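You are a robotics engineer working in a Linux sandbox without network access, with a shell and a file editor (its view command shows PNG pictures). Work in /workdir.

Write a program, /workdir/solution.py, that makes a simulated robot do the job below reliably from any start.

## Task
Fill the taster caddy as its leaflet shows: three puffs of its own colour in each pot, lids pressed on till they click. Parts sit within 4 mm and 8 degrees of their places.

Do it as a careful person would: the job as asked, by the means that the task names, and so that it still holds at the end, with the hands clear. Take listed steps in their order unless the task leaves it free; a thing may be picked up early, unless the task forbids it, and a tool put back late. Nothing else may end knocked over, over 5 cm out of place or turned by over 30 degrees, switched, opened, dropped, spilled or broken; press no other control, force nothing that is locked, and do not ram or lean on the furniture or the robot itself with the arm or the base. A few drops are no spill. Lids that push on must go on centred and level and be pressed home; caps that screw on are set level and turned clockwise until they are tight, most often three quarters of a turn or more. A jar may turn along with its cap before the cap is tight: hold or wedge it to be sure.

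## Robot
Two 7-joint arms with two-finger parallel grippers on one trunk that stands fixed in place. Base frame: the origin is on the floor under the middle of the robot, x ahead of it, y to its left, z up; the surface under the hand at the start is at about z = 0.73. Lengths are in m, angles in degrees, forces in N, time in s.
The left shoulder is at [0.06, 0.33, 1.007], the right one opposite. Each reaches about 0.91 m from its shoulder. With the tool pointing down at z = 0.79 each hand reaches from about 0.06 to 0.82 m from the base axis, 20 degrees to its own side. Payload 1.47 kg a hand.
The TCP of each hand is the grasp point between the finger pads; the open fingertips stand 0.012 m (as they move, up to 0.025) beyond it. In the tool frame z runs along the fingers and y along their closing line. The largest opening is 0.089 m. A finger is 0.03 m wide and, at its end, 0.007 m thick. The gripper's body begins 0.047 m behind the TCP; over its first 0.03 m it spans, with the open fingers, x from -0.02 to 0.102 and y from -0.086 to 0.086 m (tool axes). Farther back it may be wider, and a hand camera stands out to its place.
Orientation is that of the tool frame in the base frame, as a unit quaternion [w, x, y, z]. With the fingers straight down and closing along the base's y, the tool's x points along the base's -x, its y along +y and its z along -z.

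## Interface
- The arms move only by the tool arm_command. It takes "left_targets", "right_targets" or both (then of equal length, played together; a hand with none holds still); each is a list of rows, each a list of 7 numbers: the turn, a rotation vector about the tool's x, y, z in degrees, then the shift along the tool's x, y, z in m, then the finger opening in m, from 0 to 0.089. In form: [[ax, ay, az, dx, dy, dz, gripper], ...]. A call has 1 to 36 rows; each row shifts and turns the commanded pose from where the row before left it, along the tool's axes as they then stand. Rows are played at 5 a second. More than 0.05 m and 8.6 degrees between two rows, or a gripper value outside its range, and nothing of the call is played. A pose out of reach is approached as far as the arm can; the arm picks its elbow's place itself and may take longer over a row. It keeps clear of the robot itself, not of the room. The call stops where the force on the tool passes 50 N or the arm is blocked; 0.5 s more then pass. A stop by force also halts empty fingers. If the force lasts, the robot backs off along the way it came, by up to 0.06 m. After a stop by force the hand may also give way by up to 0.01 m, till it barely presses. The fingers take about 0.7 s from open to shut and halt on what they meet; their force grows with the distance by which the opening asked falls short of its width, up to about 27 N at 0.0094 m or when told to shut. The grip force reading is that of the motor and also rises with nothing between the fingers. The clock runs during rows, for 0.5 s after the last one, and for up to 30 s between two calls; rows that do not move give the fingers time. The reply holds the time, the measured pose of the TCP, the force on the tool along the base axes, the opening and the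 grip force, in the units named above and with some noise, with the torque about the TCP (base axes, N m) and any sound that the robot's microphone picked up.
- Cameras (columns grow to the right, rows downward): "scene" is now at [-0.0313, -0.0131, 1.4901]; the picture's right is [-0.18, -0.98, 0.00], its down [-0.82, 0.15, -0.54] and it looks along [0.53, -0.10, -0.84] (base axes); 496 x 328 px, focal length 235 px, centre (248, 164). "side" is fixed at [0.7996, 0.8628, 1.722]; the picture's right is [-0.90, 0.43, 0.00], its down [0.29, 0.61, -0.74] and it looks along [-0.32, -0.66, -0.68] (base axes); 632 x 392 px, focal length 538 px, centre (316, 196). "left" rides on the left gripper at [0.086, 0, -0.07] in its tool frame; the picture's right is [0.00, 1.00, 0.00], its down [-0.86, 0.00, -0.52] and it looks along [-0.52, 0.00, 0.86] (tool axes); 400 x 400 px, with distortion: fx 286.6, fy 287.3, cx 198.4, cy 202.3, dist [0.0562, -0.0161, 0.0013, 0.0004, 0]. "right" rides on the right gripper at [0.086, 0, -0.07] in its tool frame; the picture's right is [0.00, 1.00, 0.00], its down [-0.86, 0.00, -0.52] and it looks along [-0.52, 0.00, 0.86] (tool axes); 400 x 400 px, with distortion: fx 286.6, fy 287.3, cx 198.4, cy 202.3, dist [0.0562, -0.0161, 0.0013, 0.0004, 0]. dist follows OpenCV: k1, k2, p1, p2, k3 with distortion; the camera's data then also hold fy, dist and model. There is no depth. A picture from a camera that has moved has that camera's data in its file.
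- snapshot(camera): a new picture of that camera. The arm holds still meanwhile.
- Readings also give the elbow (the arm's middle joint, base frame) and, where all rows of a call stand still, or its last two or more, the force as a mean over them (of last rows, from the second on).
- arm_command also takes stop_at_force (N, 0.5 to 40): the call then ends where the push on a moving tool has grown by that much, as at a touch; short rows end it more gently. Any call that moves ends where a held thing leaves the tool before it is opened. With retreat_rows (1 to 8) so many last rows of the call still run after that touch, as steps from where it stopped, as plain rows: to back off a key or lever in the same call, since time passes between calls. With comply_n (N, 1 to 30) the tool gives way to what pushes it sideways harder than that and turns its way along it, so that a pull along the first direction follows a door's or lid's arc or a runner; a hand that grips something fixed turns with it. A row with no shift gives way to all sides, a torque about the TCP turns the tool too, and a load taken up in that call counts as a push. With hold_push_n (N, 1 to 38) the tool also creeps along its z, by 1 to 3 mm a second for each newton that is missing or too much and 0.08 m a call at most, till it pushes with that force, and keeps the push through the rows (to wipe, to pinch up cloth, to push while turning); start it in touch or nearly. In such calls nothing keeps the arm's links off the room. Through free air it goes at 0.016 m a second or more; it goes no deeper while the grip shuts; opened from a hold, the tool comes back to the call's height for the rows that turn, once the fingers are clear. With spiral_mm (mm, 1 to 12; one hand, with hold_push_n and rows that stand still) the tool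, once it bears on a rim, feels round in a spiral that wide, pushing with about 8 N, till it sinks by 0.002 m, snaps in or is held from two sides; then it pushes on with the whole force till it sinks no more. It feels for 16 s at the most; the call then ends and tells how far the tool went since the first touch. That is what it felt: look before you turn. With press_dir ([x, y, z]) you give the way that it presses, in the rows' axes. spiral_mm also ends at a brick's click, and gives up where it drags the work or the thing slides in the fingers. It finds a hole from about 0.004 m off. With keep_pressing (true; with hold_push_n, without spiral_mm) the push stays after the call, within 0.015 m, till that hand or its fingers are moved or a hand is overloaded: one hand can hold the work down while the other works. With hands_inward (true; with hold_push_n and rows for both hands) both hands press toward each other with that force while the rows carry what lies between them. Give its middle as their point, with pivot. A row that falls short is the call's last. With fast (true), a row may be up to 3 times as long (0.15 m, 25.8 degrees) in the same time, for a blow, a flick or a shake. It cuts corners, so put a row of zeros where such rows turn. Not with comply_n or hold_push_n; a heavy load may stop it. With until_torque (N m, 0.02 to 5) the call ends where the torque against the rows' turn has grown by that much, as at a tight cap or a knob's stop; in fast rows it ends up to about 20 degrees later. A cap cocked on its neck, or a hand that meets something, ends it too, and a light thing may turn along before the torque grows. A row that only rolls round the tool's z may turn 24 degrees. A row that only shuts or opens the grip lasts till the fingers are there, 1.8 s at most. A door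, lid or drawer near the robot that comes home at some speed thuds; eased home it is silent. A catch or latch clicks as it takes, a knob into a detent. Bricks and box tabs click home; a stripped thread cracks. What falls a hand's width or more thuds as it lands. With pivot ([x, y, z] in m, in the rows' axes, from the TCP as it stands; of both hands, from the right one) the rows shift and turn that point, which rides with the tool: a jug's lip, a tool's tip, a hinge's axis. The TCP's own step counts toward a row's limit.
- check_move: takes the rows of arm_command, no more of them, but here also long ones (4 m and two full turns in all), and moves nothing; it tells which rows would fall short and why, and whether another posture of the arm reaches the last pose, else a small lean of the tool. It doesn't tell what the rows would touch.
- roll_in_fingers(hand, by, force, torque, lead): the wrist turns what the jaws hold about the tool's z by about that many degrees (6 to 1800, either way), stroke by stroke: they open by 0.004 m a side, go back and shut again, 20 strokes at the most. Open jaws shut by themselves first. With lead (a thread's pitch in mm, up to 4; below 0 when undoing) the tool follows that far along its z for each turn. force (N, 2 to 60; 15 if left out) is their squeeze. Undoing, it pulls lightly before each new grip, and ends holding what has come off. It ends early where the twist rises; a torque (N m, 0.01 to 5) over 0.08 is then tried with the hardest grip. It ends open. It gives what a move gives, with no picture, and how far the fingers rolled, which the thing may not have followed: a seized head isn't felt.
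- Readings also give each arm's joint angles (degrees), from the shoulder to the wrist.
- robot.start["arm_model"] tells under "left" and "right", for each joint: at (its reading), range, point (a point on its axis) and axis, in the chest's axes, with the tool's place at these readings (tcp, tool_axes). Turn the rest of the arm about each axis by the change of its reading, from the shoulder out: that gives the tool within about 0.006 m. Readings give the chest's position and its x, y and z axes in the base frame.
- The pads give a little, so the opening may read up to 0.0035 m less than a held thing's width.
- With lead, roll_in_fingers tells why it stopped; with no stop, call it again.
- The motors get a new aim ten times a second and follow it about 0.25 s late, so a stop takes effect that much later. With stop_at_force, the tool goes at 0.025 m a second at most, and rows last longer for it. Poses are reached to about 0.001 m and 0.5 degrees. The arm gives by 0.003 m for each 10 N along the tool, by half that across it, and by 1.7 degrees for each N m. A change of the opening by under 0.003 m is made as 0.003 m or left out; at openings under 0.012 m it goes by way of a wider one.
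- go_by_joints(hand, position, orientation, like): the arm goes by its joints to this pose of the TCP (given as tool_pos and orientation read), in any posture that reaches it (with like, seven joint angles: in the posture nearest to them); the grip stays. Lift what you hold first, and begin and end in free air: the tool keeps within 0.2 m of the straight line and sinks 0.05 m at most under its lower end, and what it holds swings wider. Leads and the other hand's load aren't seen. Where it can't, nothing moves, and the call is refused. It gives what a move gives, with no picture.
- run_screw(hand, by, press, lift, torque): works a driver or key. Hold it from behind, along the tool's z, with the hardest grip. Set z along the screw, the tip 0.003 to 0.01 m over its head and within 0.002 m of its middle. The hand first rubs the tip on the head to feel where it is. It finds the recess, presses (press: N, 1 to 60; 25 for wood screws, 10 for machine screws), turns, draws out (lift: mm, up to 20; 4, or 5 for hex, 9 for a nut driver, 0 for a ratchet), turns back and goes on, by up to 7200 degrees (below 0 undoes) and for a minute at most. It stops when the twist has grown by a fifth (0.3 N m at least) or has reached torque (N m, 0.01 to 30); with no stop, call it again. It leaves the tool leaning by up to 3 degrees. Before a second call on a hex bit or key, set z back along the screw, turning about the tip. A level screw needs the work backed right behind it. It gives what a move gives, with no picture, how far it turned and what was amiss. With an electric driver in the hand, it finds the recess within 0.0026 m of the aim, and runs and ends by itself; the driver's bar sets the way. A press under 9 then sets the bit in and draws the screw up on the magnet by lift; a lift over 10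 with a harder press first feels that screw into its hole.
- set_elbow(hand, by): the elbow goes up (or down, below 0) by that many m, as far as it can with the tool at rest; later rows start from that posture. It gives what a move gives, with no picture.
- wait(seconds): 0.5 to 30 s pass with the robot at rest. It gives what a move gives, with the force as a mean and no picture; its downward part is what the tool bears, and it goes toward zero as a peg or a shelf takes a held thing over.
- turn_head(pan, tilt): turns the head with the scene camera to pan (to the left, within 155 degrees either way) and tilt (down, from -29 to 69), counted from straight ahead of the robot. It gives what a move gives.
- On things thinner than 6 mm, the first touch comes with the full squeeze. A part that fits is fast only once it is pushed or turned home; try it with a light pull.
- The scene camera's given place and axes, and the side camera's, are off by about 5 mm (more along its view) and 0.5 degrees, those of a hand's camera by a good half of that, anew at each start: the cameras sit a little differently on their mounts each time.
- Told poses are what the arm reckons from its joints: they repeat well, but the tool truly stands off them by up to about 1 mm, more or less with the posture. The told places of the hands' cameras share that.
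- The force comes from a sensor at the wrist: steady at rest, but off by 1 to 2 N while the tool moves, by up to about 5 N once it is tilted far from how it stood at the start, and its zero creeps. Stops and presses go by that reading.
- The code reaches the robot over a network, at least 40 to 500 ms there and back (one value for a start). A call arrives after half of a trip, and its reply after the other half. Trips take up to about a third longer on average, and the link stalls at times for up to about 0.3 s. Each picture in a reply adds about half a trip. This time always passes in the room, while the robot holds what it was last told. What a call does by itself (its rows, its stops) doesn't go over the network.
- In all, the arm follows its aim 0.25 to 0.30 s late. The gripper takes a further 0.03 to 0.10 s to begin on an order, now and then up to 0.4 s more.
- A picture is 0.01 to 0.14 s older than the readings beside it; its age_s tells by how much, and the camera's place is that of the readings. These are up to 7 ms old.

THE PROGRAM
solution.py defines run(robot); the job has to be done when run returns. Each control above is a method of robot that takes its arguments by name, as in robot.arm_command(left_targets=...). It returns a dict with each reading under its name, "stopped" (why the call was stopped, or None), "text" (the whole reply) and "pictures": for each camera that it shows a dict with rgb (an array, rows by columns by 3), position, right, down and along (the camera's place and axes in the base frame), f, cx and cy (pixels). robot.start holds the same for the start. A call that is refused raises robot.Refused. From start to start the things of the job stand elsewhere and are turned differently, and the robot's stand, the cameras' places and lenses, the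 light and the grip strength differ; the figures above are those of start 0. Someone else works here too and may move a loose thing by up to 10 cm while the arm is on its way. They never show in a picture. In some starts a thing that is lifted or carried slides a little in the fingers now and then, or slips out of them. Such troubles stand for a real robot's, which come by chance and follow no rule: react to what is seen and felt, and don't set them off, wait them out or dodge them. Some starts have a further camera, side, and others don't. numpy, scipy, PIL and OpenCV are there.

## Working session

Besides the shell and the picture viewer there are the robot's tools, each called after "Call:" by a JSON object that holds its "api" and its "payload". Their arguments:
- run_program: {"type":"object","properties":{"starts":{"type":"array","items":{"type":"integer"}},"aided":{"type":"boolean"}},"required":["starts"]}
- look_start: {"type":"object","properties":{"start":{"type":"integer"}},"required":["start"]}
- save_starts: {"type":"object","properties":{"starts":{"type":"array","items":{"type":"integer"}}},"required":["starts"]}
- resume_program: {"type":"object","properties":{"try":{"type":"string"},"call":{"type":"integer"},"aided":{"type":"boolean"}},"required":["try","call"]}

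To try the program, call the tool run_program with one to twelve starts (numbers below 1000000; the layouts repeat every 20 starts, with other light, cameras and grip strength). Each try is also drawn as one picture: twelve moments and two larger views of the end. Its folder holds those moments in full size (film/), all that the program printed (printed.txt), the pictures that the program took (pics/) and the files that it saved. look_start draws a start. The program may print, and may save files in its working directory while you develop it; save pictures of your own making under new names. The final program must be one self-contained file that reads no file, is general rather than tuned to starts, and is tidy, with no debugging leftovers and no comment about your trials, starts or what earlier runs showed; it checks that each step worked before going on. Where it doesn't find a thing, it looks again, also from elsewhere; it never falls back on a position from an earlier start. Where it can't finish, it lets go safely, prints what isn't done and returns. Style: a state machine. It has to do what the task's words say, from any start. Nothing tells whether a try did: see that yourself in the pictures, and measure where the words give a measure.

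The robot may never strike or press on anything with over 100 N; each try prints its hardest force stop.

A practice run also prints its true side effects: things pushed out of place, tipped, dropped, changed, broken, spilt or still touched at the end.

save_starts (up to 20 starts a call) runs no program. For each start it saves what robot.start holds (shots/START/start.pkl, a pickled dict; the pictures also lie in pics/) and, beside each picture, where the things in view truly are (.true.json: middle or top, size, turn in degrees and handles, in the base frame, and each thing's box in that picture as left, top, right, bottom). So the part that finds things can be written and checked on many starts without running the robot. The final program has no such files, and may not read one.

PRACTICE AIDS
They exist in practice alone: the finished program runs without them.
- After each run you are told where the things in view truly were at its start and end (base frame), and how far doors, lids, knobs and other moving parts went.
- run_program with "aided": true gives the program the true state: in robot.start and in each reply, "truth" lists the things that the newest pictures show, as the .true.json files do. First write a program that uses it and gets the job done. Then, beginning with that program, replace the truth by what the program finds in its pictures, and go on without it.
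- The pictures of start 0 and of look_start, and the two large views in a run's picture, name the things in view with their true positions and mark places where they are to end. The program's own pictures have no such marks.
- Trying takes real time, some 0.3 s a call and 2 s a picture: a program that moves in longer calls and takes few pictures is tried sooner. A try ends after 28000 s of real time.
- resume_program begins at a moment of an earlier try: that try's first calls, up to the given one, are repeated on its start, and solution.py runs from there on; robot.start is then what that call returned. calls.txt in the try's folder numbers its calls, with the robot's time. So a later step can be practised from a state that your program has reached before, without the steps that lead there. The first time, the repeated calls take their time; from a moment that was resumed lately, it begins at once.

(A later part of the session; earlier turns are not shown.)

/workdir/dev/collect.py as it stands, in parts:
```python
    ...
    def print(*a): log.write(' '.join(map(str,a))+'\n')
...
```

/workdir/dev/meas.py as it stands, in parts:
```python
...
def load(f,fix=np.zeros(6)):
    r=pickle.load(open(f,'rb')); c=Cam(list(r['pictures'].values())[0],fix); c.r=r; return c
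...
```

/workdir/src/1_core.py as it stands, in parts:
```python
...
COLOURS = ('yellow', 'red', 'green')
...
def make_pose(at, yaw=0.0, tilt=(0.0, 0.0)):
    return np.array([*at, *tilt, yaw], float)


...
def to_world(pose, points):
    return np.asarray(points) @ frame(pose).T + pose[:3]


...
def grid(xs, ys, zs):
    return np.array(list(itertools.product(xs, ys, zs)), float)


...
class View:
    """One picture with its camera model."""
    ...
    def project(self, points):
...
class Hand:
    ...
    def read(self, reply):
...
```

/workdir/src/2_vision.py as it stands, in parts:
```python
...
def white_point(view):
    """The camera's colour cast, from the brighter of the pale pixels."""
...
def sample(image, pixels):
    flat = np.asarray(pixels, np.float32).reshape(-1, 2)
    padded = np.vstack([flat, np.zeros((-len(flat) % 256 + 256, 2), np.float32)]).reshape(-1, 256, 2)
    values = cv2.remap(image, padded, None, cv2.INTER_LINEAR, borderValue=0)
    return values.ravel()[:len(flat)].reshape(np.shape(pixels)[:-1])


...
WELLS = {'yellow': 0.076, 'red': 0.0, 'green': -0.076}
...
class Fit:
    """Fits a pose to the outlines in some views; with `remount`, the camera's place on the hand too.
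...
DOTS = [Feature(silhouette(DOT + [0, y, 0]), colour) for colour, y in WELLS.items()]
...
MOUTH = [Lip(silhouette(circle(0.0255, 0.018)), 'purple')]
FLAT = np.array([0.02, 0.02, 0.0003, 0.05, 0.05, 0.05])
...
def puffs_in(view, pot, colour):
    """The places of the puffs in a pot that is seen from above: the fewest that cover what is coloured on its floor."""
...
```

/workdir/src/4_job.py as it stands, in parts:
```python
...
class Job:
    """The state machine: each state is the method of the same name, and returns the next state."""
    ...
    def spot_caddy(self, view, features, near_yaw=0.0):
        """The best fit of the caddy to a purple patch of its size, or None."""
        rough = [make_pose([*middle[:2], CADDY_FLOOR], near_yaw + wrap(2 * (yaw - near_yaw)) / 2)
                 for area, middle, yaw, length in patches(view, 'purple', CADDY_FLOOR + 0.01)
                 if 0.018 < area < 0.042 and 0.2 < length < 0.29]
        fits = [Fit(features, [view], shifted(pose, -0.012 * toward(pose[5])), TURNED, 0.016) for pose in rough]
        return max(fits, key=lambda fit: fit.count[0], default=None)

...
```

```bash
cd /workdir && ls start0 start0/pics; ls shots | head -30 | tr '\n' ' '; f=$(ls shots/0/pics/*scene*.true.json); python3 -c "
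import json,sys
d=json.load(open('$f'))
print(type(d), list(d)[:10] if isinstance(d,dict) else len(d))
t=d['things'] if isinstance(d,dict) and 'things' in d else d
for a in t[:5]: print(a)
if isinstance(d,dict):
  for k in d:
    if k!='things': print(k,str(d[k])[:1500])
"; grep -h "IN " runs/02[0-6]_start*/log.txt | grep -E "\] *t[0-9.]+ \[.*\] *t[0-9.]+ \[" | wc -l;  grep -h "IN " runs/026_start*/log.txt | grep -E "t[0-9.]+ \[.*t[0-9.]+ \[" | sed 's/.*IN //' | head -40
```

```text
start0:
pics

start0/pics:
000_left.json
000_left.png
000_right.json
000_right.png
000_scene.json
000_scene.png
000_side.json
000_side.png
0 1 10 11 12 13 14 15 16 17 18 19 2 3 4 5 6 7 8 9 <class 'dict'> ['time_s', 'things']
{'name': 'cheese pot', 'centre': [0.376, -0.424, 0.753], 'size': [0.051, 0.051, 0.036], 'yaw': 148.0, 'tilt': 15, 'foot_top_z': [0.727, 0.779], 'box': [329, 154, 343, 170]}
{'name': 'cheese puff', 'centre': [0.44, 0.357, 0.75], 'size': [0.016, 0.016, 0.016], 'yaw': 48.0, 'tilt': 0, 'foot_top_z': [0.742, 0.758]}
{'name': 'cheese puff', 'centre': [0.399, 0.305, 0.75], 'size': [0.016, 0.016, 0.016], 'yaw': -173.0, 'tilt': 0, 'foot_top_z': [0.742, 0.758]}
{'name': 'cheese puff', 'centre': [0.467, 0.319, 0.75], 'size': [0.016, 0.016, 0.016], 'yaw': 59.0, 'tilt': 0, 'foot_top_z': [0.742, 0.758]}
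{'name': 'chilli pot', 'centre': [0.591, -0.352, 0.756], 'size': [0.051, 0.051, 0.036], 'yaw': 142.0, 'tilt': 0, 'foot_top_z': [0.738, 0.774], 'box': [295, 115, 308, 129]}
time_s 0.0
94
[  2 -10  -6]t0 [ 8  7 -7]t90 [-9  2 -6]t0
[ 9 -6 -7]t90 [ 4 10 -7]t90 [-8 -6 -6]t0
[ 5 -7 -7]t90 [ 2 10 -6]t0 [-12   0  -6]t0
[10 -5 -7]t90 [-10  -6  -6]t0 [-6 10 -6]t74
[ 5  8 -6]t0 [-10   1  -6]t0 [  5 -10  -6]t0
[ 5 10 -6]t0 [  5 -12  -6]t0 [-10  -1  -6]t0
[-7  7 -7]t90 [12  2 -7]t90 [ -4 -11  -7]t90
[ 1 -7 -6]t0 [-12   3  -6]t0 [ 5 10 -6]t0
[ 4 11 -6]t180 [-10   1  -6]t0 [11 -4 -6]t180
[ 7 -9 -7]t90 [-6  0 -6]t0 [ 8  9 -6]t0
[-10   0  -6]t0 [ 5 -9 -6]t0 [ 3  9 -6]t0
[ 3 11 -6]t0 [11 -4 -7]t90 [-10  -3  -6]t0
[ 4 -9 -7]t90 [ 5 10 -6]t0 [-12   0  -6]t0
[-10   0  -7]t90 [ 9 -6 -7]t90 [ 4 10 -7]t90
[-2 11 -6]t77 [ 8 -9 -6]t0 [-11   0  -6]t0
[-9 -3 -6]t0 [ 7 -5 -6]t0 [-2 10 -7]t90
[ 5  9 -6]t0 [ 2 -9 -6]t180 [-11   0  -6]t0
[ 2 10 -7]t90 [-11  -6  -6]t0 [ 6 -8 -6]t0
[11 -2 -7]t90 [-5 -6 -6]t0 [-1 10 -6]t0
[  0 -13  -4]t137 [ 5  9 -6]t0 [-11  -1  -6]t0
[ 5 -9 -6]t0 [ 5  8 -6]t0 [-11   0  -6]t0
[ 5  8 -7]t90 [  0 -10  -6]t0 [-13   1  -6]t0
[ 6  9 -6]t0 [-12   2  -6]t0 [ -1 -11  -7]t90
[-12   4  -6]t0 [12  1 -6]t180 [  3 -11  -6]t180
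[-11   2  -6]t0 [ 4 10 -6]t0 [ -3 -12  -7]t90
[10  3 -6]t90 [-7 10 -6]t0 [ -6 -10  -6]t0
[  2 -10  -7]t90 [ 9  6 -7]t90 [-8  6 -6]t0
[-11   0  -6]t0 [  5 -10  -6]t0 [ 5 11 -6]t0
[-9  0 -6]t0 [ 4  9 -6]t0 [ 5 -9 -6]t0
[ 4 11 -6]t0 [  4 -10  -6]t0 [-12   2  -6]t0
[-10   2  -6]t0 [  7 -10  -6]t0 [ 5  9 -6]t0
[-5 10 -4]t146 [-11  -5  -6]t0 [ 4 -9 -7]t90
[-10   4  -7]t90 [  1 -10  -7]t90 [ 8  4 -6]t0
[  1 -11  -7]t90 [-9  8 -6]t0 [ 9  3 -7]t90
[-10  -7  -6]t0 [ 1  9 -6]t180 [10 -3 -7]t90
[-11  -1  -6]t0 [ 4 10 -6]t0 [ 5 -8 -6]t0
```

View /workdir/start0/pics/000_side.png

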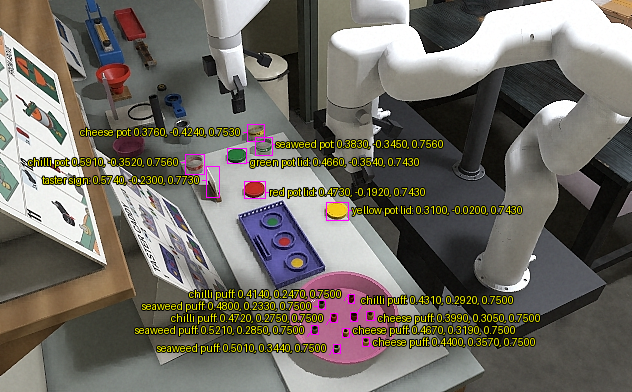

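```bash
cd /workdir && ls -lt dev | head -70; ls runs | sed 's/_start.*//' | uniq -c | tr '\n' ' '; ls *.md notes* 2>/dev/null; for r in $(ls runs | sed 's/_start.*//' | uniq); do f=$(ls -d runs/${r}_* | head -1); echo -n "$r: "; grep -h "^PUFFS = " $f/solution.py | cut -c1-130 || true; echo; done | grep PUFFS
```

```text
total 108
-rw-r--r-- 1 agent agent  508 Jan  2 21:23 pics.py
drwxr-xr-x 2 agent agent 4096 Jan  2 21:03 src_before_final
-rw-r--r-- 1 agent agent 1230 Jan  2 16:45 exp4.py
-rwxr-xr-x 1 agent agent  470 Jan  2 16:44 signsum.sh
drwxr-xr-x 2 agent agent 4096 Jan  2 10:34 src_before_drag
drwxr-xr-x 2 agent agent 4096 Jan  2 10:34 src_before_card
-rw-r--r-- 1 agent agent 1265 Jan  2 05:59 resume.py
-rw-r--r-- 1 agent agent 5441 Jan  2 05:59 hook.py
-rw-r--r-- 1 agent agent 1620 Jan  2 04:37 exp3.py
-rw-r--r-- 1 agent agent  273 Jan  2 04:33 joints.py
-rwxr-xr-x 1 agent agent  333 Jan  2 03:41 sum.sh
-rw-r--r-- 1 agent agent 1167 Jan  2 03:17 exp2.py
-rw-r--r-- 1 agent agent 4258 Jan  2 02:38 data.py
-rw-r--r-- 1 agent agent  421 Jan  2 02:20 ed.py
-rw-r--r-- 1 agent agent 2400 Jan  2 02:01 exp1.py
-rw-r--r-- 1 agent agent  213 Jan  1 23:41 show.py
-rw-r--r-- 1 agent agent 3595 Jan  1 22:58 collect.py
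-rw-r--r-- 1 agent agent 1131 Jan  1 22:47 m4.py
-rw-r--r-- 1 agent agent 2326 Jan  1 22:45 m3.py
-rw-r--r-- 1 agent agent 1459 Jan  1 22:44 m2.py
-rw-r--r-- 1 agent agent 2830 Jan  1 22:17 base.py
-rw-r--r-- 1 agent agent 1732 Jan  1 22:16 m1.py
-rw-r--r-- 1 agent agent  176 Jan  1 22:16 fix0.npy
-rw-r--r-- 1 agent agent 2786 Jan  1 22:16 meas.py
-rw-r--r-- 1 agent agent  852 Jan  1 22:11 mont.py
      1 002       1 003       1 004       1 005       1 006       1 007      10 009       2 010       1 011       1 012       1 013       2 014       2 015       2 016       1 017       2 018       4 019       1 020       2 021       8 022      12 023       6 024       4 025      12 026       1 027       6 028      10 029      10 030       8 031      12 032 010: PUFFS = Kind('puff', PUFF, 0.0075, 0.008, width=0.0145, ask=0.0125, release=0.0185, depth=0.006, entry=0.026,
015: PUFFS = Kind('puff', PUFF, 0.0075, 0.008, width=0.0145, ask=0.0128, release=0.024, depth=0.009, entry=0.007,
016: PUFFS = Kind('puff', PUFF, 0.0075, 0.008, width=0.0145, ask=0.0128, release=0.024, depth=0.009, entry=0.007,
017: PUFFS = Kind('puff', PUFF, 0.0075, 0.008, width=0.0145, ask=0.0128, release=0.024, depth=0.009, entry=0.007,
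018: PUFFS = Kind('puff', PUFF, 0.0075, 0.008, width=0.0145, asks=(0.0175, 0.0158, 0.0142, 0.0128), release=0.024,
019: PUFFS = Kind('puff', PUFF, 0.0075, 0.008, width=0.0145, ask=0.0125, clear=0.024, depth=0.011, entry=0.005,
021: PUFFS = Kind('puff', PUFF, 0.0075, 0.008, width=0.0145, ask=0.0125, clear=0.024, depth=0.011, entry=0.005,
022: PUFFS = Kind('puff', PUFF, 0.0075, 0.008, width=0.0145, ask=0.0125, clear=0.024, depth=0.011, entry=0.005,
023: PUFFS = Kind('puff', PUFF, 0.0075, 0.008, width=0.0145, ask=0.0125, clear=0.024, depth=0.011, entry=0.005,
024: PUFFS = Kind('puff', PUFF, 0.0075, 0.008, width=0.0145, ask=0.0125, clear=0.024, depth=0.011, entry=0.005,
025: PUFFS = Kind('puff', PUFF, 0.0075, 0.008, width=0.0145, ask=0.0125, clear=0.024, depth=0.011, entry=0.005,
026: PUFFS = Kind('puff', PUFF, 0.0075, 0.008, width=0.0145, ask=0.0125, clear=0.024, depth=0.011, entry=0.005,
027: PUFFS = Kind('puff', PUFF, 0.0075, 0.008, width=0.0145, ask=0.0125, clear=0.024, depth=0.011, entry=0.005,
028: PUFFS = Kind('puff', PUFF, 0.0075, 0.008, width=0.0145, ask=0.0125, clear=0.024, depth=0.011, entry=0.005,
029: PUFFS = Kind('puff', PUFF, 0.0075, 0.008, width=0.0145, ask=0.0125, clear=0.024, depth=0.011, entry=0.005,
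030: PUFFS = Kind('puff', PUFF, 0.0075, 0.008, width=0.0145, ask=0.0125, clear=0.024, depth=0.011, entry=0.005,
031: PUFFS = Kind('puff', PUFF, 0.0075, 0.008, width=0.0145, ask=0.0125, clear=0.024, depth=0.011, entry=0.005,
032: PUFFS = Kind('puff', PUFF, 0.0075, 0.008, width=0.0145, ask=0.0125, clear=0.024, depth=0.011, entry=0.005,grep: runs/002_start13/solution.py: No such file or directory
```

```bash
cd /workdir && cat dev/exp1.py; echo -----; cat dev/exp2.py; echo ----; grep -n -i "puff" runs/010_*/solution.py | grep -v "^.*colour" | head -40; for r in 010 011 012 013 014 015; do for d in runs/${r}_*; do echo $d; grep -h "IN " $d/log.txt 2>/dev/null | tail -3 | cut -c1-140; done; done
```

```text
def run(robot):
    log=open('log.txt','w',buffering=1)
    def say(*a): log.write(' '.join(map(str,a))+'\n')
    np.set_printoptions(suppress=True)
    R, L = Hand(robot,'right'), Hand(robot,'left')
    def go(H,p,z=0.87):
        p=H.wound(p); return H.move(at_height(H.pose,max(z,H.pose[2])),at_height(p,max(z,p[2])),p)
    def truth(name):
        t=robot.snapshot(camera='left')['truth']; return [a for a in t if name in a['name']]
    go(R,make_pose([0.34,-0.47,1.0],-50),1.0)
    b=np.mean([a['centre'] for a in robot.start['truth'] if 'puff' in a['name']] or [[.5,.3,0]],0); rng=np.random.default_rng(int(b[1]*1e4))
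    L.set_grip(0.026); last=[]; b0=None
    for rnd in range(16):
        go(L,make_pose([*b[:2],0.93],30)); P=truth('puff')
        if rnd==0: b=np.mean([a['centre'] for a in P],0)
        for c,txt in last:
            a=min(P,key=lambda a:gap(a['centre'],c)); say('S',txt,a['tilt'],round(gap(a['centre'],c)*1e3,1))
        last=[]
        for a in P:
            c=np.array(a['centre'])
            if a['tilt']>5 or gap(c,b)>0.075: continue
            depth=rng.choice([9,12]); off=rng.choice([0,10]); h=rng.choice([2,4,6,8]); rel=rng.choice([16,24]); dy=rng.uniform(-.7,.7)
            sol=[tube(o['centre'],-1,0.009,0.758) for o in P if o is not a]+[tube(b,0.085,1,0.78)]
            opts=[]
            for yaw in range(30,200,10):
                for sg in (1,-1):
                    g=L.wound(make_pose([*(c+dy*1e-3*toward(yaw+90)+sg*off*1e-3*toward(yaw))[:2],0.758-depth*1e-3+finger_reach(0.0145)],yaw))
                    tips=to_world(g,np.vstack([finger_parts(0.026,s)[0] for s in (1,-1)]))
                    if L.reaches(g): opts.append((min(0.004,min(s(tips).min() for s in sol))-1e-6*abs(g[5]-L.pose[5]),g))
            if not opts: continue
            room,g=max(opts,key=lambda o:o[0])
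            if room<0.002: continue
            L.grip=0.026; go(L,shifted(g,0.002*UP),0.80); L.move(g)
            if np.abs(L.pose-g)[:3].max()>0.002: say('off',(L.pose-g).round(4)); continue
            L.set_grip(0.0128); z=L.pose[2]
            L.move(shifted(g,0.03*UP),shifted(g,h*1e-3*UP),step=0.02); w,f=L.width,L.squeeze; hh=(L.pose[2]-z)*1e3
            L.set_grip(rel*1e-3); L.set_grip(rel*1e-3); w2=L.width
            L.move(shifted(g,0.035*UP))
            last.append((c,f'{depth} {off} {h} {rel} {hh:.1f} {w} {f} {w2}'))
        if not last: break
-----

def run(robot):
    np.set_printoptions(suppress=True)
    R=Hand(robot,'right')
    log=open('log.txt','w',buffering=1)
    def say(*a): log.write(' '.join(map(str,a))+'\n')
    def thing(n): return [a for a in robot.snapshot(camera='right')['truth'] if n in a['name']][0]
    def go(H,p,z=0.87):
        p=H.wound(p); return H.move(at_height(H.pose,max(z,H.pose[2])),at_height(p,max(z,p[2])),p)
    for name,kind,ask,yaw in (('sign',SIGNS,0.0,-90),('green pot lid',LIDS,0.053,-90),('sign',SIGNS,0.0,-90)):
        c=np.array([a for a in robot.start['truth'] if name in a['name']][0]['centre'])
        g=make_pose(c+(kind.half-kind.depth+finger_reach(kind.width)+.0005)*UP,yaw); R.set_grip(kind.clear); go(R,shifted(g,0.03*UP)); g=R.wound(g); R.move(g,step=0.02)
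        for k in range(7):
            R.settle(g); R.set_grip(ask); out=[]
            for h in (0.0105,0.0105,0.0105):
                st=R.move(shifted(g,h*UP),step=0.02); out.append(f"{R.width*1e3:.1f}/{R.squeeze:.0f}{'S' if st else ''}")
            z=thing(name)['centre'][2]-c[2]
            R.feel(g); R.set_grip(kind.clear); say(name[:5],*out,round(z*1e3))
        R.move(shifted(g,0.04*UP))
----
runs/010_start0/solution.py:1:"""Fills the taster caddy: pots into the wells, three puffs into each pot, lids on, sign into the slot.
runs/010_start0/solution.py:311:PUFF_HUES = {'red': (-15, 25), 'yellow': (25, 58), 'green': (58, 120)}
runs/010_start0/solution.py:313:         'purple': (-0.5, -0.5, 1), 'wood': (1, 0, -1), 'pink': (1, -1, 0), 'puff': (0.1, 0.2, -1), 'grey': (1 / 3, 1 / 3, 1 / 3)}
runs/010_start0/solution.py:359:PUFF = lathe((0.0059, 0.008), (0.0071, 0.005), (0.0074, 0.0), (0.0071, -0.005), (0.0059, -0.008))
runs/010_start0/solution.py:451:    """The outline of a puff, which is darker in blue than any ground it may lie on."""
runs/010_start0/solution.py:566:    level = BOARD + kind.half + 0.004 * (kind.name == 'puff')
runs/010_start0/solution.py:593:    pixels = view.project(pose[:3] + np.vstack([PUFF * 0.8, PUFF * 0.6]))
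runs/010_start0/solution.py:617:PUFFS = Kind('puff', PUFF, 0.0075, 0.008, width=0.0145, ask=0.0125, release=0.0185, depth=0.006, entry=0.026,
runs/010_start0/solution.py:624:    """A pot, lid, puff or the sign, with its pose where that is known."""
runs/010_start0/solution.py:630:                          'puff': Blot(silhouette(PUFF), 'puff'),
runs/010_start0/solution.py:643:        if self.kind is PUFFS:
runs/010_start0/solution.py:661:PUFF_CIRCLE = 0.0105
runs/010_start0/solution.py:697:    pitches = (0,) if kind is PUFFS else (0, 6, -6, 12, -12, 18, -18, 24, -24)
runs/010_start0/solution.py:699:    offsets = (PUFF_CIRCLE, -PUFF_CIRCLE) if kind is PUFFS else (0,)
runs/010_start0/solution.py:719:        self.parts = [*self.pots.values(), *self.puffs, *self.lids, self.sign]
runs/010_start0/solution.py:772:        """Hand poses, in the middle of the pot, that hold a puff just over the roomiest corner of the triangle."""
runs/010_start0/solution.py:775:            [0.015] + [gap(other.pose, pot[:3] + PUFF_CIRCLE * toward(way)) for other in others]))
runs/010_start0/solution.py:776:        level = max([pot[2] + 0.001] + [other.pose[2] + PUFFS.half + 0.0015 for other in others])
runs/010_start0/solution.py:779:            yield shifted(tips, frame(tips)[:, 2] * finger_reach(PUFFS.width) + 0.02 * np.sin(np.radians(lean)) * UP)
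runs/010_start0/solution.py:793:        if part.kind is PUFFS:
runs/010_start0/solution.py:823:        slant, distance = (35, 0.175) if part.kind is PUFFS else (48, 0.2)
runs/010_start0/solution.py:973:                    near = np.linalg.norm(centres - view.at, axis=1) < (0.32 if part.kind is PUFFS else 0.46)
runs/010_start0/solution.py:1022:        """The poses of the puffs in a pot, seen from above."""
runs/010_start0/solution.py:1027:                return puffs_in(self.hand.look(), pot)
runs/010_start0/solution.py:1068:        self.scan(lambda: bench.bowl is None or any(p.pose is None for p in bench.parts if p.kind is not PUFFS), None, 0.33, 24)
runs/010_start0/solution.py:1069:        self.scan(lambda: any(puff.pose is None for puff in bench.puffs), bench.bowl, 0.23, 5)
runs/010_start0/solution.py:1085:        if part.kind is PUFFS or not self.bench.is_seated(part):
runs/010_start0/solution.py:1097:            self.scan(lambda: part.pose is None, near, 0.23 if part.kind is PUFFS else 0.3, 30)
runs/010_start0/solution.py:1107:        hand.set_grip(kind.width + 0.013 if kind is not PUFFS else 0.03)
runs/010_start0/solution.py:1167:            hand.feel(goal if kind is PUFFS else shifted(goal, -0.002 * UP))
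runs/010_start0/solution.py:1169:            if hand.pose[2] < goal[2] + (0.008 if kind is PUFFS else 0.003):
runs/010_start0/solution.py:1180:        if part.kind is not PUFFS:
runs/010_start0/solution.py:1230:def puffs_in(view, pot):
runs/010_start0/solution.py:1242:          ('puff', 'yellow'): 'cheese puff', ('puff', 'red'): 'chilli puff', ('puff', 'green'): 'seaweed puff',
runs/010_start0/solution.py:1261:                    if 'puff' not in a['name']:
runs/010_start3/solution.py:1:"""Fills the taster caddy: pots into the wells, three puffs into each pot, lids on, sign into the slot.
runs/010_start3/solution.py:311:PUFF_HUES = {'red': (-15, 25), 'yellow': (25, 58), 'green': (58, 120)}
runs/010_start3/solution.py:313:         'purple': (-0.5, -0.5, 1), 'wood': (1, 0, -1), 'pink': (1, -1, 0), 'puff': (0.1, 0.2, -1), 'grey': (1 / 3, 1 / 3, 1 / 3)}
runs/010_start3/solution.py:359:PUFF = lathe((0.0059, 0.008), (0.0071, 0.005), (0.0074, 0.0), (0.0071, -0.005), (0.0059, -0.008))
runs/010_start3/solution.py:451:    """The outline of a puff, which is darker in blue than any ground it may lie on."""
runs/010_start0
runs/010_start3
runs/011_start3
runs/012_start3
runs/013_start3
runs/014_start3
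runs/014_start5
runs/015_start0
[256 345s] check a yellow puff -> CHOOSE #50 IN [ 5  9 -6]t0 [  2 -10  -7]t90
[288 385s] check a yellow puff -> CHOOSE #55 IN [ 3 12 -6]t0 [  1 -13  -7]t90 [12  0 -1]t54
[321 425s] check a red puff -> CHOOSE #60 IN [-11   0  -6]t0
runs/015_start3
[351 450s] check a red puff -> CHOOSE #67 IN [-7 -8 -7]t90 [ 9  0 -7]t90
[383 486s] check a red puff -> CHOOSE #72 IN [-9 -7 -7]t90 [  6 -10   1]t108 [11  2 -7]t90
[417 526s] check a green puff -> CHOOSE #77 IN [-10   1  -6]t0
```

```bash
cd /workdir && for d in runs/01[0-4]_*; do echo "== $d $(wc -l < $d/log.txt 2>/dev/null)"; grep -c "^S " $d/log.txt; done; python3 - <<'E'
import glob,collections
R=[l.split()[1:] for f in glob.glob('/workdir/runs/01[1-4]_*/log.txt') for l in open(f) if l.startswith('S ')]
print(len(R),R[:3])
D=collections.defaultdict(list)
for r in R:
    if len(r)==10: D[(r[0],r[1],r[2])].append((int(float(r[8])),float(r[9])))
for k in sorted(D): print(k,len(D[k]),'upright',sum(t<8 for t,_ in D[k]),[t for t,_ in D[k] if t>=8])
E
grep -h -i "puff" runs/010_start0/log.txt | head -30 | cut -c1-170
```

```text
== runs/010_start0 61
0
== runs/010_start3 104
0
== runs/011_start3 38
0
== runs/012_start3 11
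0
== runs/013_start3 22
0
== runs/014_start3 178
178
== runs/014_start5 191
191
369 [['11.2', '257', '29', '0.2', '0.0144', '4.5', '0.0144', '5.0'], ['12.0', '251', '64', '-0.2', '0.0144', '4.9', '0.0144', '4.4'], ['10.1', '268', '29', '0.2', '0.0144', '5.2', '0.0144', '5.6']]
[200 293s] locate a yellow puff -> SEARCH #42 at [ 0.5701 -0.2634  0.75  ] err [ 103.1 -582.4   -0. ] tilt 0/0
[203 297s] search a yellow puff -> LOCATE #43 at [ 0.5741 -0.269   0.75  ] err [ 107.1 -588.    -0. ] tilt 0/0
[203 297s] locate a yellow puff -> SEARCH #43 at [ 0.5741 -0.269   0.75  ] err [ 107.1 -588.    -0. ] tilt 0/0
[224 323s] search a yellow puff -> LOCATE #50 at [ 0.5689 -0.265   0.75  ] err [ 101.9 -584.     0. ] tilt 0/0
[228 334s] locate a yellow puff -> SEARCH #51 at [ 0.5689 -0.265   0.75  ] err [ 101.9 -584.     0. ] tilt 0/0
[249 362s] search a yellow puff -> LOCATE #58 at [ 0.5691 -0.2648  0.7501] err [ 102.1 -583.8    0.1] tilt 0/0
[253 372s] locate a yellow puff -> SEARCH #59 at [ 0.5691 -0.2648  0.7501] err [ 102.1 -583.8    0.1] tilt 0/0
[256 376s] search a yellow puff -> LOCATE #60 at [ 0.5741 -0.2685  0.75  ] err [ 107.1 -587.5   -0. ] tilt 0/0
[256 376s] locate a yellow puff -> SEARCH #60 at [ 0.5741 -0.2685  0.75  ] err [ 107.1 -587.5   -0. ] tilt 0/0
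[277 404s] search a yellow puff -> LOCATE #67 at [ 0.5687 -0.1975  0.75  ] err [ 101.7 -516.5   -0. ] tilt 0/0
[280 407s] locate a yellow puff -> SEARCH #68 at [ 0.5687 -0.1975  0.75  ] err [ 101.7 -516.5   -0. ] tilt 0/0
[283 410s] search a yellow puff -> LOCATE #69 at [ 0.5687 -0.2623  0.75  ] err [ 101.7 -581.3    0. ] tilt 0/0
[287 422s] locate a yellow puff -> SEARCH #70 at [ 0.5687 -0.2623  0.75  ] err [ 101.7 -581.3    0. ] tilt 0/0
[314 457s] search a yellow puff -> LOCATE #79 at [ 0.569  -0.1931  0.75  ] err [ 102.  -512.1    0. ] tilt 0/0
[317 460s] locate a yellow puff -> SEARCH #80 at [ 0.569  -0.1931  0.75  ] err [ 102.  -512.1    0. ] tilt 0/0
[317 460s] search a yellow puff -> GIVEN_UP #80 
[318 464s] !! Not in place: a yellow puff, a yellow puff, a yellow puff, a red puff, a red puff, a red puff, a green puff, a green puff, a green puff, the yellow lid, the
```

```bash
cd /workdir && for d in runs/011_start3 runs/012_start3 runs/013_start3 runs/014_start3; do echo "== $d"; head -14 $d/log.txt | cut -c1-150; sed -n '/^def run(robot)/,$p' $d/solution.py | tail -32 | cut -c1-190 | tail -24; done 2>&1 | head -150
```

```text
== runs/011_start3
probe yaw 0 w 0.0124 corner r 20.0 depth 22.6 [-0.3 -0.4] [-0.6  0.1  0.1]
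    [0.475, 0.195, 0.76]
probe yaw 0 w 0.0168 corner r 21.5 depth 8.5 [-0.2 -0.2] [-0.7  0.2  0.1]
    [0.475, 0.195, 0.76]
probe yaw 0 w 0.0204 corner r 22.8 depth 0.8 [ 0.8 -0.3] [-0.4 -0.5  1. ]
    [0.475, 0.195, 0.76]
probe yaw 0 w 0.024 corner r 24.2 depth 0.5 [ 0.2 -0.3] [-0.6 -0.7  0.8]
    [0.475, 0.195, 0.76]
probe yaw 0 w 0.0284 corner r 26.0 depth 0.6 [0.2 0.3] [-0.4 -0.7  0.5]
    [0.475, 0.195, 0.76]
probe yaw 37 w 0.012 corner r 19.8 depth 26.4 [0.4 0.2] [-0.7 -0.4  1.4]
    [0.476, 0.195, 0.76]
probe yaw 37 w 0.016 corner r 21.2 depth 8.8 [ 0.2 -0.5] [-1.  -0.6  1.3]
    [0.475, 0.196, 0.76]
    go(R,make_pose([0.34,-0.47,1.0],-50),1.0)
    pot=np.array([0.475,0.196,0.76])
    L.set_grip(0.0125); go(L,make_pose([*pot[:2],0.83],0))
    for yaw in (0,37):
      for w in (0.0125,0.0165,0.0205,0.0245,0.0285):
        L.set_grip(0.04); L.set_grip(w); e=finger_reach(w)
        L.settle(make_pose([*pot[:2],0.781+e],yaw))
        L.feel(make_pose([*pot[:2],0.752+e],yaw),step=0.001,force=2)
        say('probe yaw',yaw,'w',L.width,'corner r',round(np.hypot(15,L.width*500+7),1),'depth',round((0.778+e-L.pose[2])*1e3,1),((L.pose[:2]-pot[:2])*1e3).round(1),L.force)
        L.set_grip(0.006); L.move(make_pose([*pot[:2],0.825],yaw),step=0.005)
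        t=truth('cheese pot'); say('   ',t[0]['centre']); pot=np.array(t[0]['centre'])
        if pot[2]>0.765: return
    go(L,make_pose([0.46,0.39,0.93],30)); P=sorted(truth('puff'),key=lambda a:a['centre'][0])
    for a,(depth,ask,off,drop) in zip(P,((3,.0125,0,6),(4,.0125,0,10),(5,.0125,0,14),(6,.0125,0,18),(4,.0125,10.5,10),(5,.0125,10.5,14),(4,.010,10.5,14),(3,.009,10.5,12),(8,.0125,10.5,14))):
        c=np.array(a['centre']); L.set_grip(0.03); yaw=bearing(c-[0.46,0.395,0])
        if not L.reaches(make_pose(c,yaw)): yaw+=180
        g=make_pose([*(c-off*1e-3*toward(yaw))[:2],0.758-depth*1e-3+finger_reach(0.0145)],yaw); g=L.wound(g)
        go(L,shifted(g,0.02*UP),0.84); L.settle(g); L.set_grip(ask); w0,f0=L.width,L.squeeze; z0=L.pose[2]
        st=L.move(shifted(g,0.04*UP),step=0.02)
        t=min(truth(a['name']),key=lambda b:gap(b['centre'],c))
        say('grip depth',round((0.758+finger_reach(.0145)-z0)*1e3,1),'ask',ask,'off',off,'w',w0,f0,'lifted',L.width,L.squeeze,round((t['centre'][2]-0.75)*1e3),t['tilt'],st and st[:50])
        L.settle(shifted(g,drop*1e-3*UP)); L.set_grip(0.017); w1=L.width; L.play([[0]*6+[L.grip]]*2); L.move(shifted(g,0.045*UP),step=0.01)
        t=min(truth(a['name']),key=lambda b:gap(b['centre'],c))
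        say('   drop',drop,'w',w1,((t['centre']-c)*1e3).round(),t['tilt'])
== runs/012_start3
free 0.0125 [(0.089, 0.0128, 0.0, 0.0128), (0.08, 0.0124, 0.2, 0.0124), (0.07, 0.0128, 0.1, 0.0128), (0.06, 0.0128, 0.1, 0.0128), (0.05, 0.0128, 0.1, 
free 0.02 [(0.089, 0.02, 0.1, 0.02), (0.08, 0.02, 0.0, 0.02), (0.07, 0.0196, 0.0, 0.0196), (0.06, 0.0196, 0.1, 0.0196), (0.05, 0.0196, 0.0, 0.0196), (
direct 5 cheese puff 10.8/27.0 12.0/0.0 12.0/0.1 12.0/0.0 12.0/0.0 12.0/0.3 12.0/0.1 12.0/0.0 12.0/0.1 12.0/0.1
direct 8 chilli puff 14.4/4.9 14.4/5.9 14.4/6.2 14.4/7.0 14.4/6.1 14.4/5.9 14.4/6.8 14.4/5.4 14.4/6.0 14.4/5.6
steps 5 chilli puff 12.0/0.0 12.0/0.0 12.0/0.0 12.0/0.0 12.0/0.0 12.0/0.0 12.0/0.0 12.0/0.2 12.0/0.1 12.0/0.1
steps 8 cheese puff 14.4/4.7 14.4/5.1 14.4/5.6 14.4/5.1 14.4/4.8 14.4/5.9 14.4/4.8 14.4/5.1 14.4/6.3 14.4/3.8
ramp 5 cheese puff 14.0/3.5 14.0/3.0 14.0/3.8 14.0/4.0 14.0/3.9 13.6/3.4 14.4/5.8 14.4/3.7 14.4/3.8 14.4/3.8
near 5 chilli puff 14.0/5.6 14.4/3.8 14.4/5.7 14.4/3.8 14.4/4.9 14.4/5.9 14.4/3.6 14.4/4.5 14.4/6.2 14.4/3.7
near 8 seaweed puff 14.8/6.0 14.8/5.9 14.8/5.8 14.8/5.9 14.8/5.2 14.8/5.2 14.8/5.1 14.8/5.3 14.8/5.9 14.8/5.8
soft 5 seaweed puff 14.0/1.6 14.4/0.6 14.0/2.0 14.4/1.1 14.0/2.5 14.4/0.7 14.0/1.7 14.4/1.0 14.0/2.3 14.4/1.3
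soft 8 seaweed puff 14.4/2.6 14.4/3.0 14.4/2.5 14.4/2.3 14.4/2.9 14.4/3.2 14.4/2.7 14.4/2.7 13.6/0.1 13.6/0.1
        p=H.wound(p); H.move(at_height(H.pose,max(z,H.pose[2])),at_height(p,max(z,p[2])),p)
    def truth(name):
        t=robot.snapshot(camera='left')['truth']; return [a for a in t if name in a['name']]
    go(R,make_pose([0.34,-0.47,1.0],-50),1.0)
    for end in (0.0125,0.02):
      out=[]
      for w in (0.089,0.08,0.07,0.06,0.05,0.04,0.03,0.025):
        L.set_grip(w); L.set_grip(w); L.grip=end; L.play([[0,0,0,0.001,0,0,end]]); a=(L.width,L.squeeze); L.play([[0,0,0,-0.001,0,0,end]]); out.append((w,*a,L.width))
      say('free',end,out)
    go(L,make_pose([0.46,0.39,0.93],30)); P=sorted(truth('puff'),key=lambda a:a['centre'][0])
    S=dict(direct=[[.0125]],steps=[[.019],[.0157],[.0125]],ramp=[[.026,.022,.019,.0157,.0125]],near=[[.018],[.0125]],soft=[[.0135]])
    for a,(name,depth) in zip(P,(('direct',5),('direct',8),('steps',5),('steps',8),('ramp',5),('near',5),('near',8),('soft',5),('soft',8))):
        c=np.array(a['centre']); L.set_grip(0.03); yaw=bearing(c-[0.46,0.395,0])
        if not L.reaches(make_pose(c,yaw)): yaw+=180
        g=L.wound(make_pose([*c[:2],0.758-depth*1e-3+finger_reach(0.0145)],yaw))
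        go(L,shifted(g,0.02*UP),0.84); L.settle(g); out=[]
        for k in range(10):
            L.heard=''
            for call in S[name]:
                L.play([[0]*6+[w] for w in call]+[[0]*6+[call[-1]]]); L.grip=call[-1]
            out.append(f'{L.width*1e3:.1f}/{L.squeeze}{L.heard}')
            L.set_grip(0.03)
        say(name,depth,a['name'],*out)
    go(L,make_pose([0.46,0.39,0.93],30)); truth('puff')
== runs/013_start3
free 0.0125 [(0.089, 0.0128, 0.0, 0.0128), (0.08, 0.0124, 0.2, 0.0124), (0.07, 0.0128, 0.1, 0.0128), (0.06, 0.0128, 0.1, 0.0128), (0.05, 0.0128, 0.1, 
free 0.02 [(0.089, 0.02, 0.1, 0.02), (0.08, 0.02, 0.1, 0.02), (0.07, 0.0196, 0.0, 0.0196), (0.06, 0.0196, 0.0, 0.0196), (0.05, 0.0196, 0.1, 0.0196), (
  at [  0.399   0.405   0.778   0.      0.    170.69 ] [ 0.0004 -0.0007  0.0198 -0.3331  0.1423 -0.0937] [ 0.     -0.0002  0.0003  0.2093 -0.2473 -0.2
   STOP stopped in row 2 (left hand): the held thing left the tool; the commanded pose is now the measured one [  0.399    0.4046   0.7778   0.2093  -
direct 5 cheese puff 12.0/0.0 12.0/0.1 12.0/0.1 12.0/0.0 12.0/0.1 12.0/0.1 12.0/0.1 12.0/0.0 12.0/0.1 12.0/0.0
  at [  0.414   0.347   0.775   0.      0.    226.219] [-0.0001  0.0001  0.0201  0.1657  0.1956  0.088 ] [-0.0001  0.0001 -0.0003 -0.2558  0.0156 -0.0
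direct 8 chilli puff 14.4/4.9 14.4/6.3 14.4/6.2 14.4/6.1 14.4/5.4 14.4/5.6 14.4/6.4 14.4/5.9 14.4/6.6 14.4/6.7
  at [  0.431   0.392   0.778   0.      0.    185.906] [ 0.      0.      0.0204  0.0058 -0.1144 -0.0612] [ 0.0002 -0.0004 -0.0005  0.0058 -0.1144 -0.0
steps 5 chilli puff 14.0/5.7 14.0/3.8 14.0/8.4 14.0/3.4 14.0/2.9 13.2/2.1 11.2/20.9 12.4/0.0 12.4/0.0 12.4/0.0
  at [  0.44    0.457   0.777   0.      0.    107.879] [ 0.0008  0.0004  0.02   -0.2107  0.2948  0.1003] [-0.0001  0.0007  0.0002  0.4381 -0.1768  0.1
steps 6 cheese puff 14.4/3.5 14.0/6.2 14.0/5.3 14.4/3.9 14.0/5.9 14.4/3.7 14.0/5.8 14.4/3.8 14.0/5.7 14.4/4.3 14.0/5.8 14.4/3.5 14.0/5.7 14.4/3.5 14.0
  at [ 0.467  0.419  0.776  0.     0.    73.74 ] [ 0.0004 -0.0009  0.0197 -0.0686  0.0919 -0.2522] [ 0.      0.0004 -0.0005 -0.      0.     -0.1604] 0
steps 7 cheese puff 14.4/5.5 14.4/5.6 14.4/5.6 14.4/5.9 14.4/5.2 14.4/4.8 14.4/6.0 14.4/4.9 14.4/5.9 14.4/5.1 14.4/5.1 14.4/6.9 14.4/6.4 14.4/5.8 14.4
  at [  0.472   0.375   0.777   0.      0.    300.964] [-0.0001 -0.0001  0.0203  0.1263  0.4553 -0.0413] [ 0.0005 -0.0002 -0.0005  0.1427 -0.213  -0.1
        if r: say('   STOP',r[:150],h.pose.round(4),h.force,h.width)
        return r
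    Hand.play=play2
    go(R,make_pose([0.34,-0.47,1.0],-50),1.0)
    for end in (0.0125,0.02):
      out=[]
      for w in (0.089,0.08,0.07,0.06,0.05,0.04,0.03,0.025):
        L.set_grip(w); L.set_grip(w); L.grip=end; L.play([[0,0,0,0.001,0,0,end]]); a=(L.width,L.squeeze); L.play([[0,0,0,-0.001,0,0,end]]); out.append((w,*a,L.width))
      say('free',end,out)
    go(L,make_pose([0.46,0.39,0.93],30)); P=sorted(truth('puff'),key=lambda a:a['centre'][0])
    S=dict(direct=[[.0125]],steps=[[.019],[.0157],[.0125]],ramp=[[.026,.022,.019,.0157,.0125]],near=[[.018],[.0125]],soft=[[.0135]])
    for a,(name,depth) in zip(P,(('direct',5),('direct',8),('steps',5),('steps',6),('steps',7),('near',6),('near',6),('ramp',6),('ramp',6))):
        c=np.array(a['centre']); L.set_grip(0.03); yaw=bearing(c-[0.46,0.395,0])
        if not L.reaches(make_pose(c,yaw)): yaw+=180
        g=L.wound(make_pose([*c[:2],0.758-depth*1e-3+finger_reach(0.0145)],yaw))
        go(L,shifted(g,0.02*UP),0.84); e=(L.pose-g).round(4); L.settle(g); out=[]; say('  at',g.round(3),e,(L.pose-g).round(4),L.width)
        for k in range(10 if P.index(a)<3 else 30):
            L.heard=''
            for call in S[name]:
                L.play([[0]*6+[w] for w in call]+[[0]*6+[call[-1]]]); L.grip=call[-1]
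            out.append(f'{L.width*1e3:.1f}/{L.squeeze}{L.heard}')
            L.set_grip(0.03)
        say(name,depth,a['name'],*out)
    go(L,make_pose([0.46,0.39,0.93],30)); truth('puff')
== runs/014_start3
S 11.2 257 29 0.2 0.0144 4.5 0.0144 5.0 
S 12.0 251 64 -0.2 0.0144 4.9 0.0144 4.4 
S 10.1 268 29 0.2 0.0144 5.2 0.0144 5.6 
S 7.1 277 122 -0.2 0.0144 6.8 0.0144 6.9 
S 10.6 252 133 -0.9 0.0148 6.9 0.0148 6.7 
S 12.1 284 166 -0.0 0.0144 4.8 0.0144 5.2 
S 12.8 262 89 -0.3 0.0148 6.3 0.0148 5.9 
S 13.2 284 131 0.7 0.0148 6.9 0.0148 7.6 
S 13.5 253 54 -0.7 0.0148 5.0 0.0148 6.0 
S 7.9 29 159 0.6 0.014 4.6 0.014 4.8 
S 13.1 40 34 -0.7 0.0144 7.2 0.0144 6.6 
S 10.5 39 160 0.1 0.014 5.6 0.014 4.5 
S 7.5 24 49 -0.9 0.0148 7.3 0.0148 6.9 
S 7.8 41 101 0.4 0.0148 5.5 0.0148 5.0 
    def truth(name):
        t=robot.snapshot(camera='left')['truth']; return [a for a in t if name in a['name']]
    go(R,make_pose([0.34,-0.47,1.0],-50),1.0)
    b=np.mean([a['centre'] for a in robot.start['truth'] if 'puff' in a['name']] or [[.5,.3,0]],0); rng=np.random.default_rng(int(b[1]*1e4))
    dead=[]; L.set_grip(0.024)
    for rnd in range(22):
        go(L,make_pose([*b[:2],0.93],30)); P=truth('puff')
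        if rnd==0: b=np.mean([a['centre'] for a in P],0)
        yaw0=rng.uniform(20,280)
        for a in P:
            c=np.array(a['centre'])
            if any(gap(c,d)<0.02 for d in dead) or a['tilt']>5: continue
            depth=rng.uniform(6,13.5); yaw=yaw0+rng.uniform(-20,20); dy=rng.uniform(-1,1)
            g=L.wound(make_pose([*(c+dy*1e-3*toward(yaw+90))[:2],0.758-depth*1e-3+finger_reach(0.0145)],yaw))
            if not L.reaches(g): continue
            L.grip=0.024; go(L,shifted(g,0.002*UP),0.795); L.move(g)
            if np.abs(L.pose-g)[:3].max()>0.002: say('off',(L.pose-g).round(4)); continue
            d=(0.758+finger_reach(.0145)-L.pose[2])*1e3
            L.set_grip(0.0125); w,f=L.width,L.squeeze; L.set_grip(0.0125)
            bad=L.width<0.0135 or max(f,L.squeeze)>9
            say('S',round(d,1),round(yaw),round((yaw-a['yaw'])%180),round(dy,1),w,f,L.width,L.squeeze,'BAD' if bad else '')
```

```bash
cd /workdir && cat > /tmp/area.py <<'E'
import json
exec(open('dev/data.py').read())
rows=[]
for run in sorted(glob.glob('runs/032_*')):
    P=run+'/pics/'
    def V(f,mount=np.zeros(6),white=np.ones(3)):
        d=json.load(open(f[:-3]+'json')); d['rgb']=cv2.imread(f)[...,::-1].copy(); return View(d,mount,white)
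    cal={}
    j=Job(FakeRobot)
    for side in ('left','right'):
        L=sorted(glob.glob(P+f'*_{side}.png'))[1:6]
        w=white_point(V(L[0])); vs=[V(f,white=w) for f in L]
        fit=Fit(DOTS,vs,j.spot_caddy(vs[0],DOTS).pose,[0.02,0.02,0.0007,0.1,0.1,5],0.01,remount=True); cal[side]=(fit.mount,w); caddy=fit.pose
    out={c:[] for c in COLOURS}
    for f in sorted(glob.glob(P+'*_left.png')+glob.glob(P+'*_right.png'))[14:]:
        v=V(f,*cal[f.split('_')[-1][:-4]])
        for c,y in WELLS.items():
            pot=make_pose(to_world(caddy,[0,y,0.0177])); d=v.at-pot[:3]
            if abs(np.linalg.norm(d)-0.16)<0.014 and d[2]>0.95*np.linalg.norm(d) and abs(v.project(pot[:3])[0]-200)<15:
                m=Fit(MOUTH,[v],pot,FLAT,0.005)
                if m.support[0]<0.44: continue
                cells = grid(*[np.arange(-0.02, 0.0201, 0.0005)] * 2, [-0.005]); cells = to_world(m.pose, cells[np.hypot(cells[:, 0], cells[:, 1]) < 0.0185])
                r,g,b=(sample(v.rgb[...,k],v.project(cells)) for k in range(3))
                out[c].append(f"{len(puffs_in(v,m.pose,c))}:{(np.maximum(r,g)>(1.3 if c=='green' else 1.9)*b+4).sum()/4:.0f}")
    print(run[-3:],' | '.join(' '.join(o) for o in out.values()))
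E
python3 /tmp/area.py
```

```text
100 0:0 1:155 1:155 2:321 2:319 3:477 3:483 | 0:0 1:261 1:261 2:423 2:422 3:575 3:571 | 0:0 1:138 1:135 2:337 2:338 3:474 3:482
101 0:0 1:204 1:203 2:402 2:430 3:636 3:644 | 0:0 1:156 1:156 2:398 2:399 3:640 | 0:0 1:169 1:169 2:249 2:257 3:350
102 0:0 1:154 1:152 2:361 2:369 3:534 3:550 | 0:0 1:148 1:149 2:363 2:363 3:529 3:564 | 0:0 1:208 1:205 2:412 2:415 3:618 3:654
103 0:0 1:202 1:202 2:348 2:349 3:507 3:492 | 0:0 1:160 1:161 2:380 2:363 3:593 3:600 | 0:0 1:198 1:199 2:329 2:322 3:522 3:535
104 0:0 1:154 1:160 2:378 2:378 3:549 3:562 | 0:0 1:158 1:159 2:336 2:334 3:562 3:571 | 0:0 1:218 1:218 2:414 2:418 3:572 3:550
105 0:0 1:136 1:138 2:344 2:344 3:522 3:564 | 0:0 1:145 1:150 2:310 2:308 3:516 3:545 | 0:0 1:202 1:204 2:406 2:402 3:591 3:624
106 0:0 1:138 1:140 2:299 2:297 3:440 3:442 | 0:0 1:149 1:148 2:307 2:312 3:462 3:464 | 0:0 1:205 1:206 2:340 2:340 3:472 3:496
107 0:0 1:242 1:244 2:444 2:444 3:646 3:643 | 0:0 1:159 1:154 2:390 2:405 3:571 3:592 | 0:0 1:142 1:146 2:362 2:364 3:507 3:512
108 0:0 1:164 1:164 2:345 2:350 3:524 3:526 | 0:0 1:158 1:156 2:410 2:410 3:568 3:564 | 0:0 1:216 1:209 2:366 2:370 3:488 3:506
109 0:0 1:159 1:158 2:329 2:332 3:500 3:498 | 0:0 1:210 1:212 2:462 2:460 3:674 3:677 | 0:0 1:126 1:129 2:281 2:280 2:424 3:339 2:400
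110 0:0 1:145 1:148 2:309 2:310 3:529 3:528 | 0:0 1:150 1:151 2:316 2:320 3:463 3:489 | 0:0 1:138 1:138 2:338 2:334 3:544 3:576
111 0:0 1:140 1:143 2:340 2:336 3:523 3:586 | 0:0 1:230 1:237 2:393 2:392 3:574 3:608 | 0:0 1:194 1:196 2:395 2:398 3:591 3:616
```

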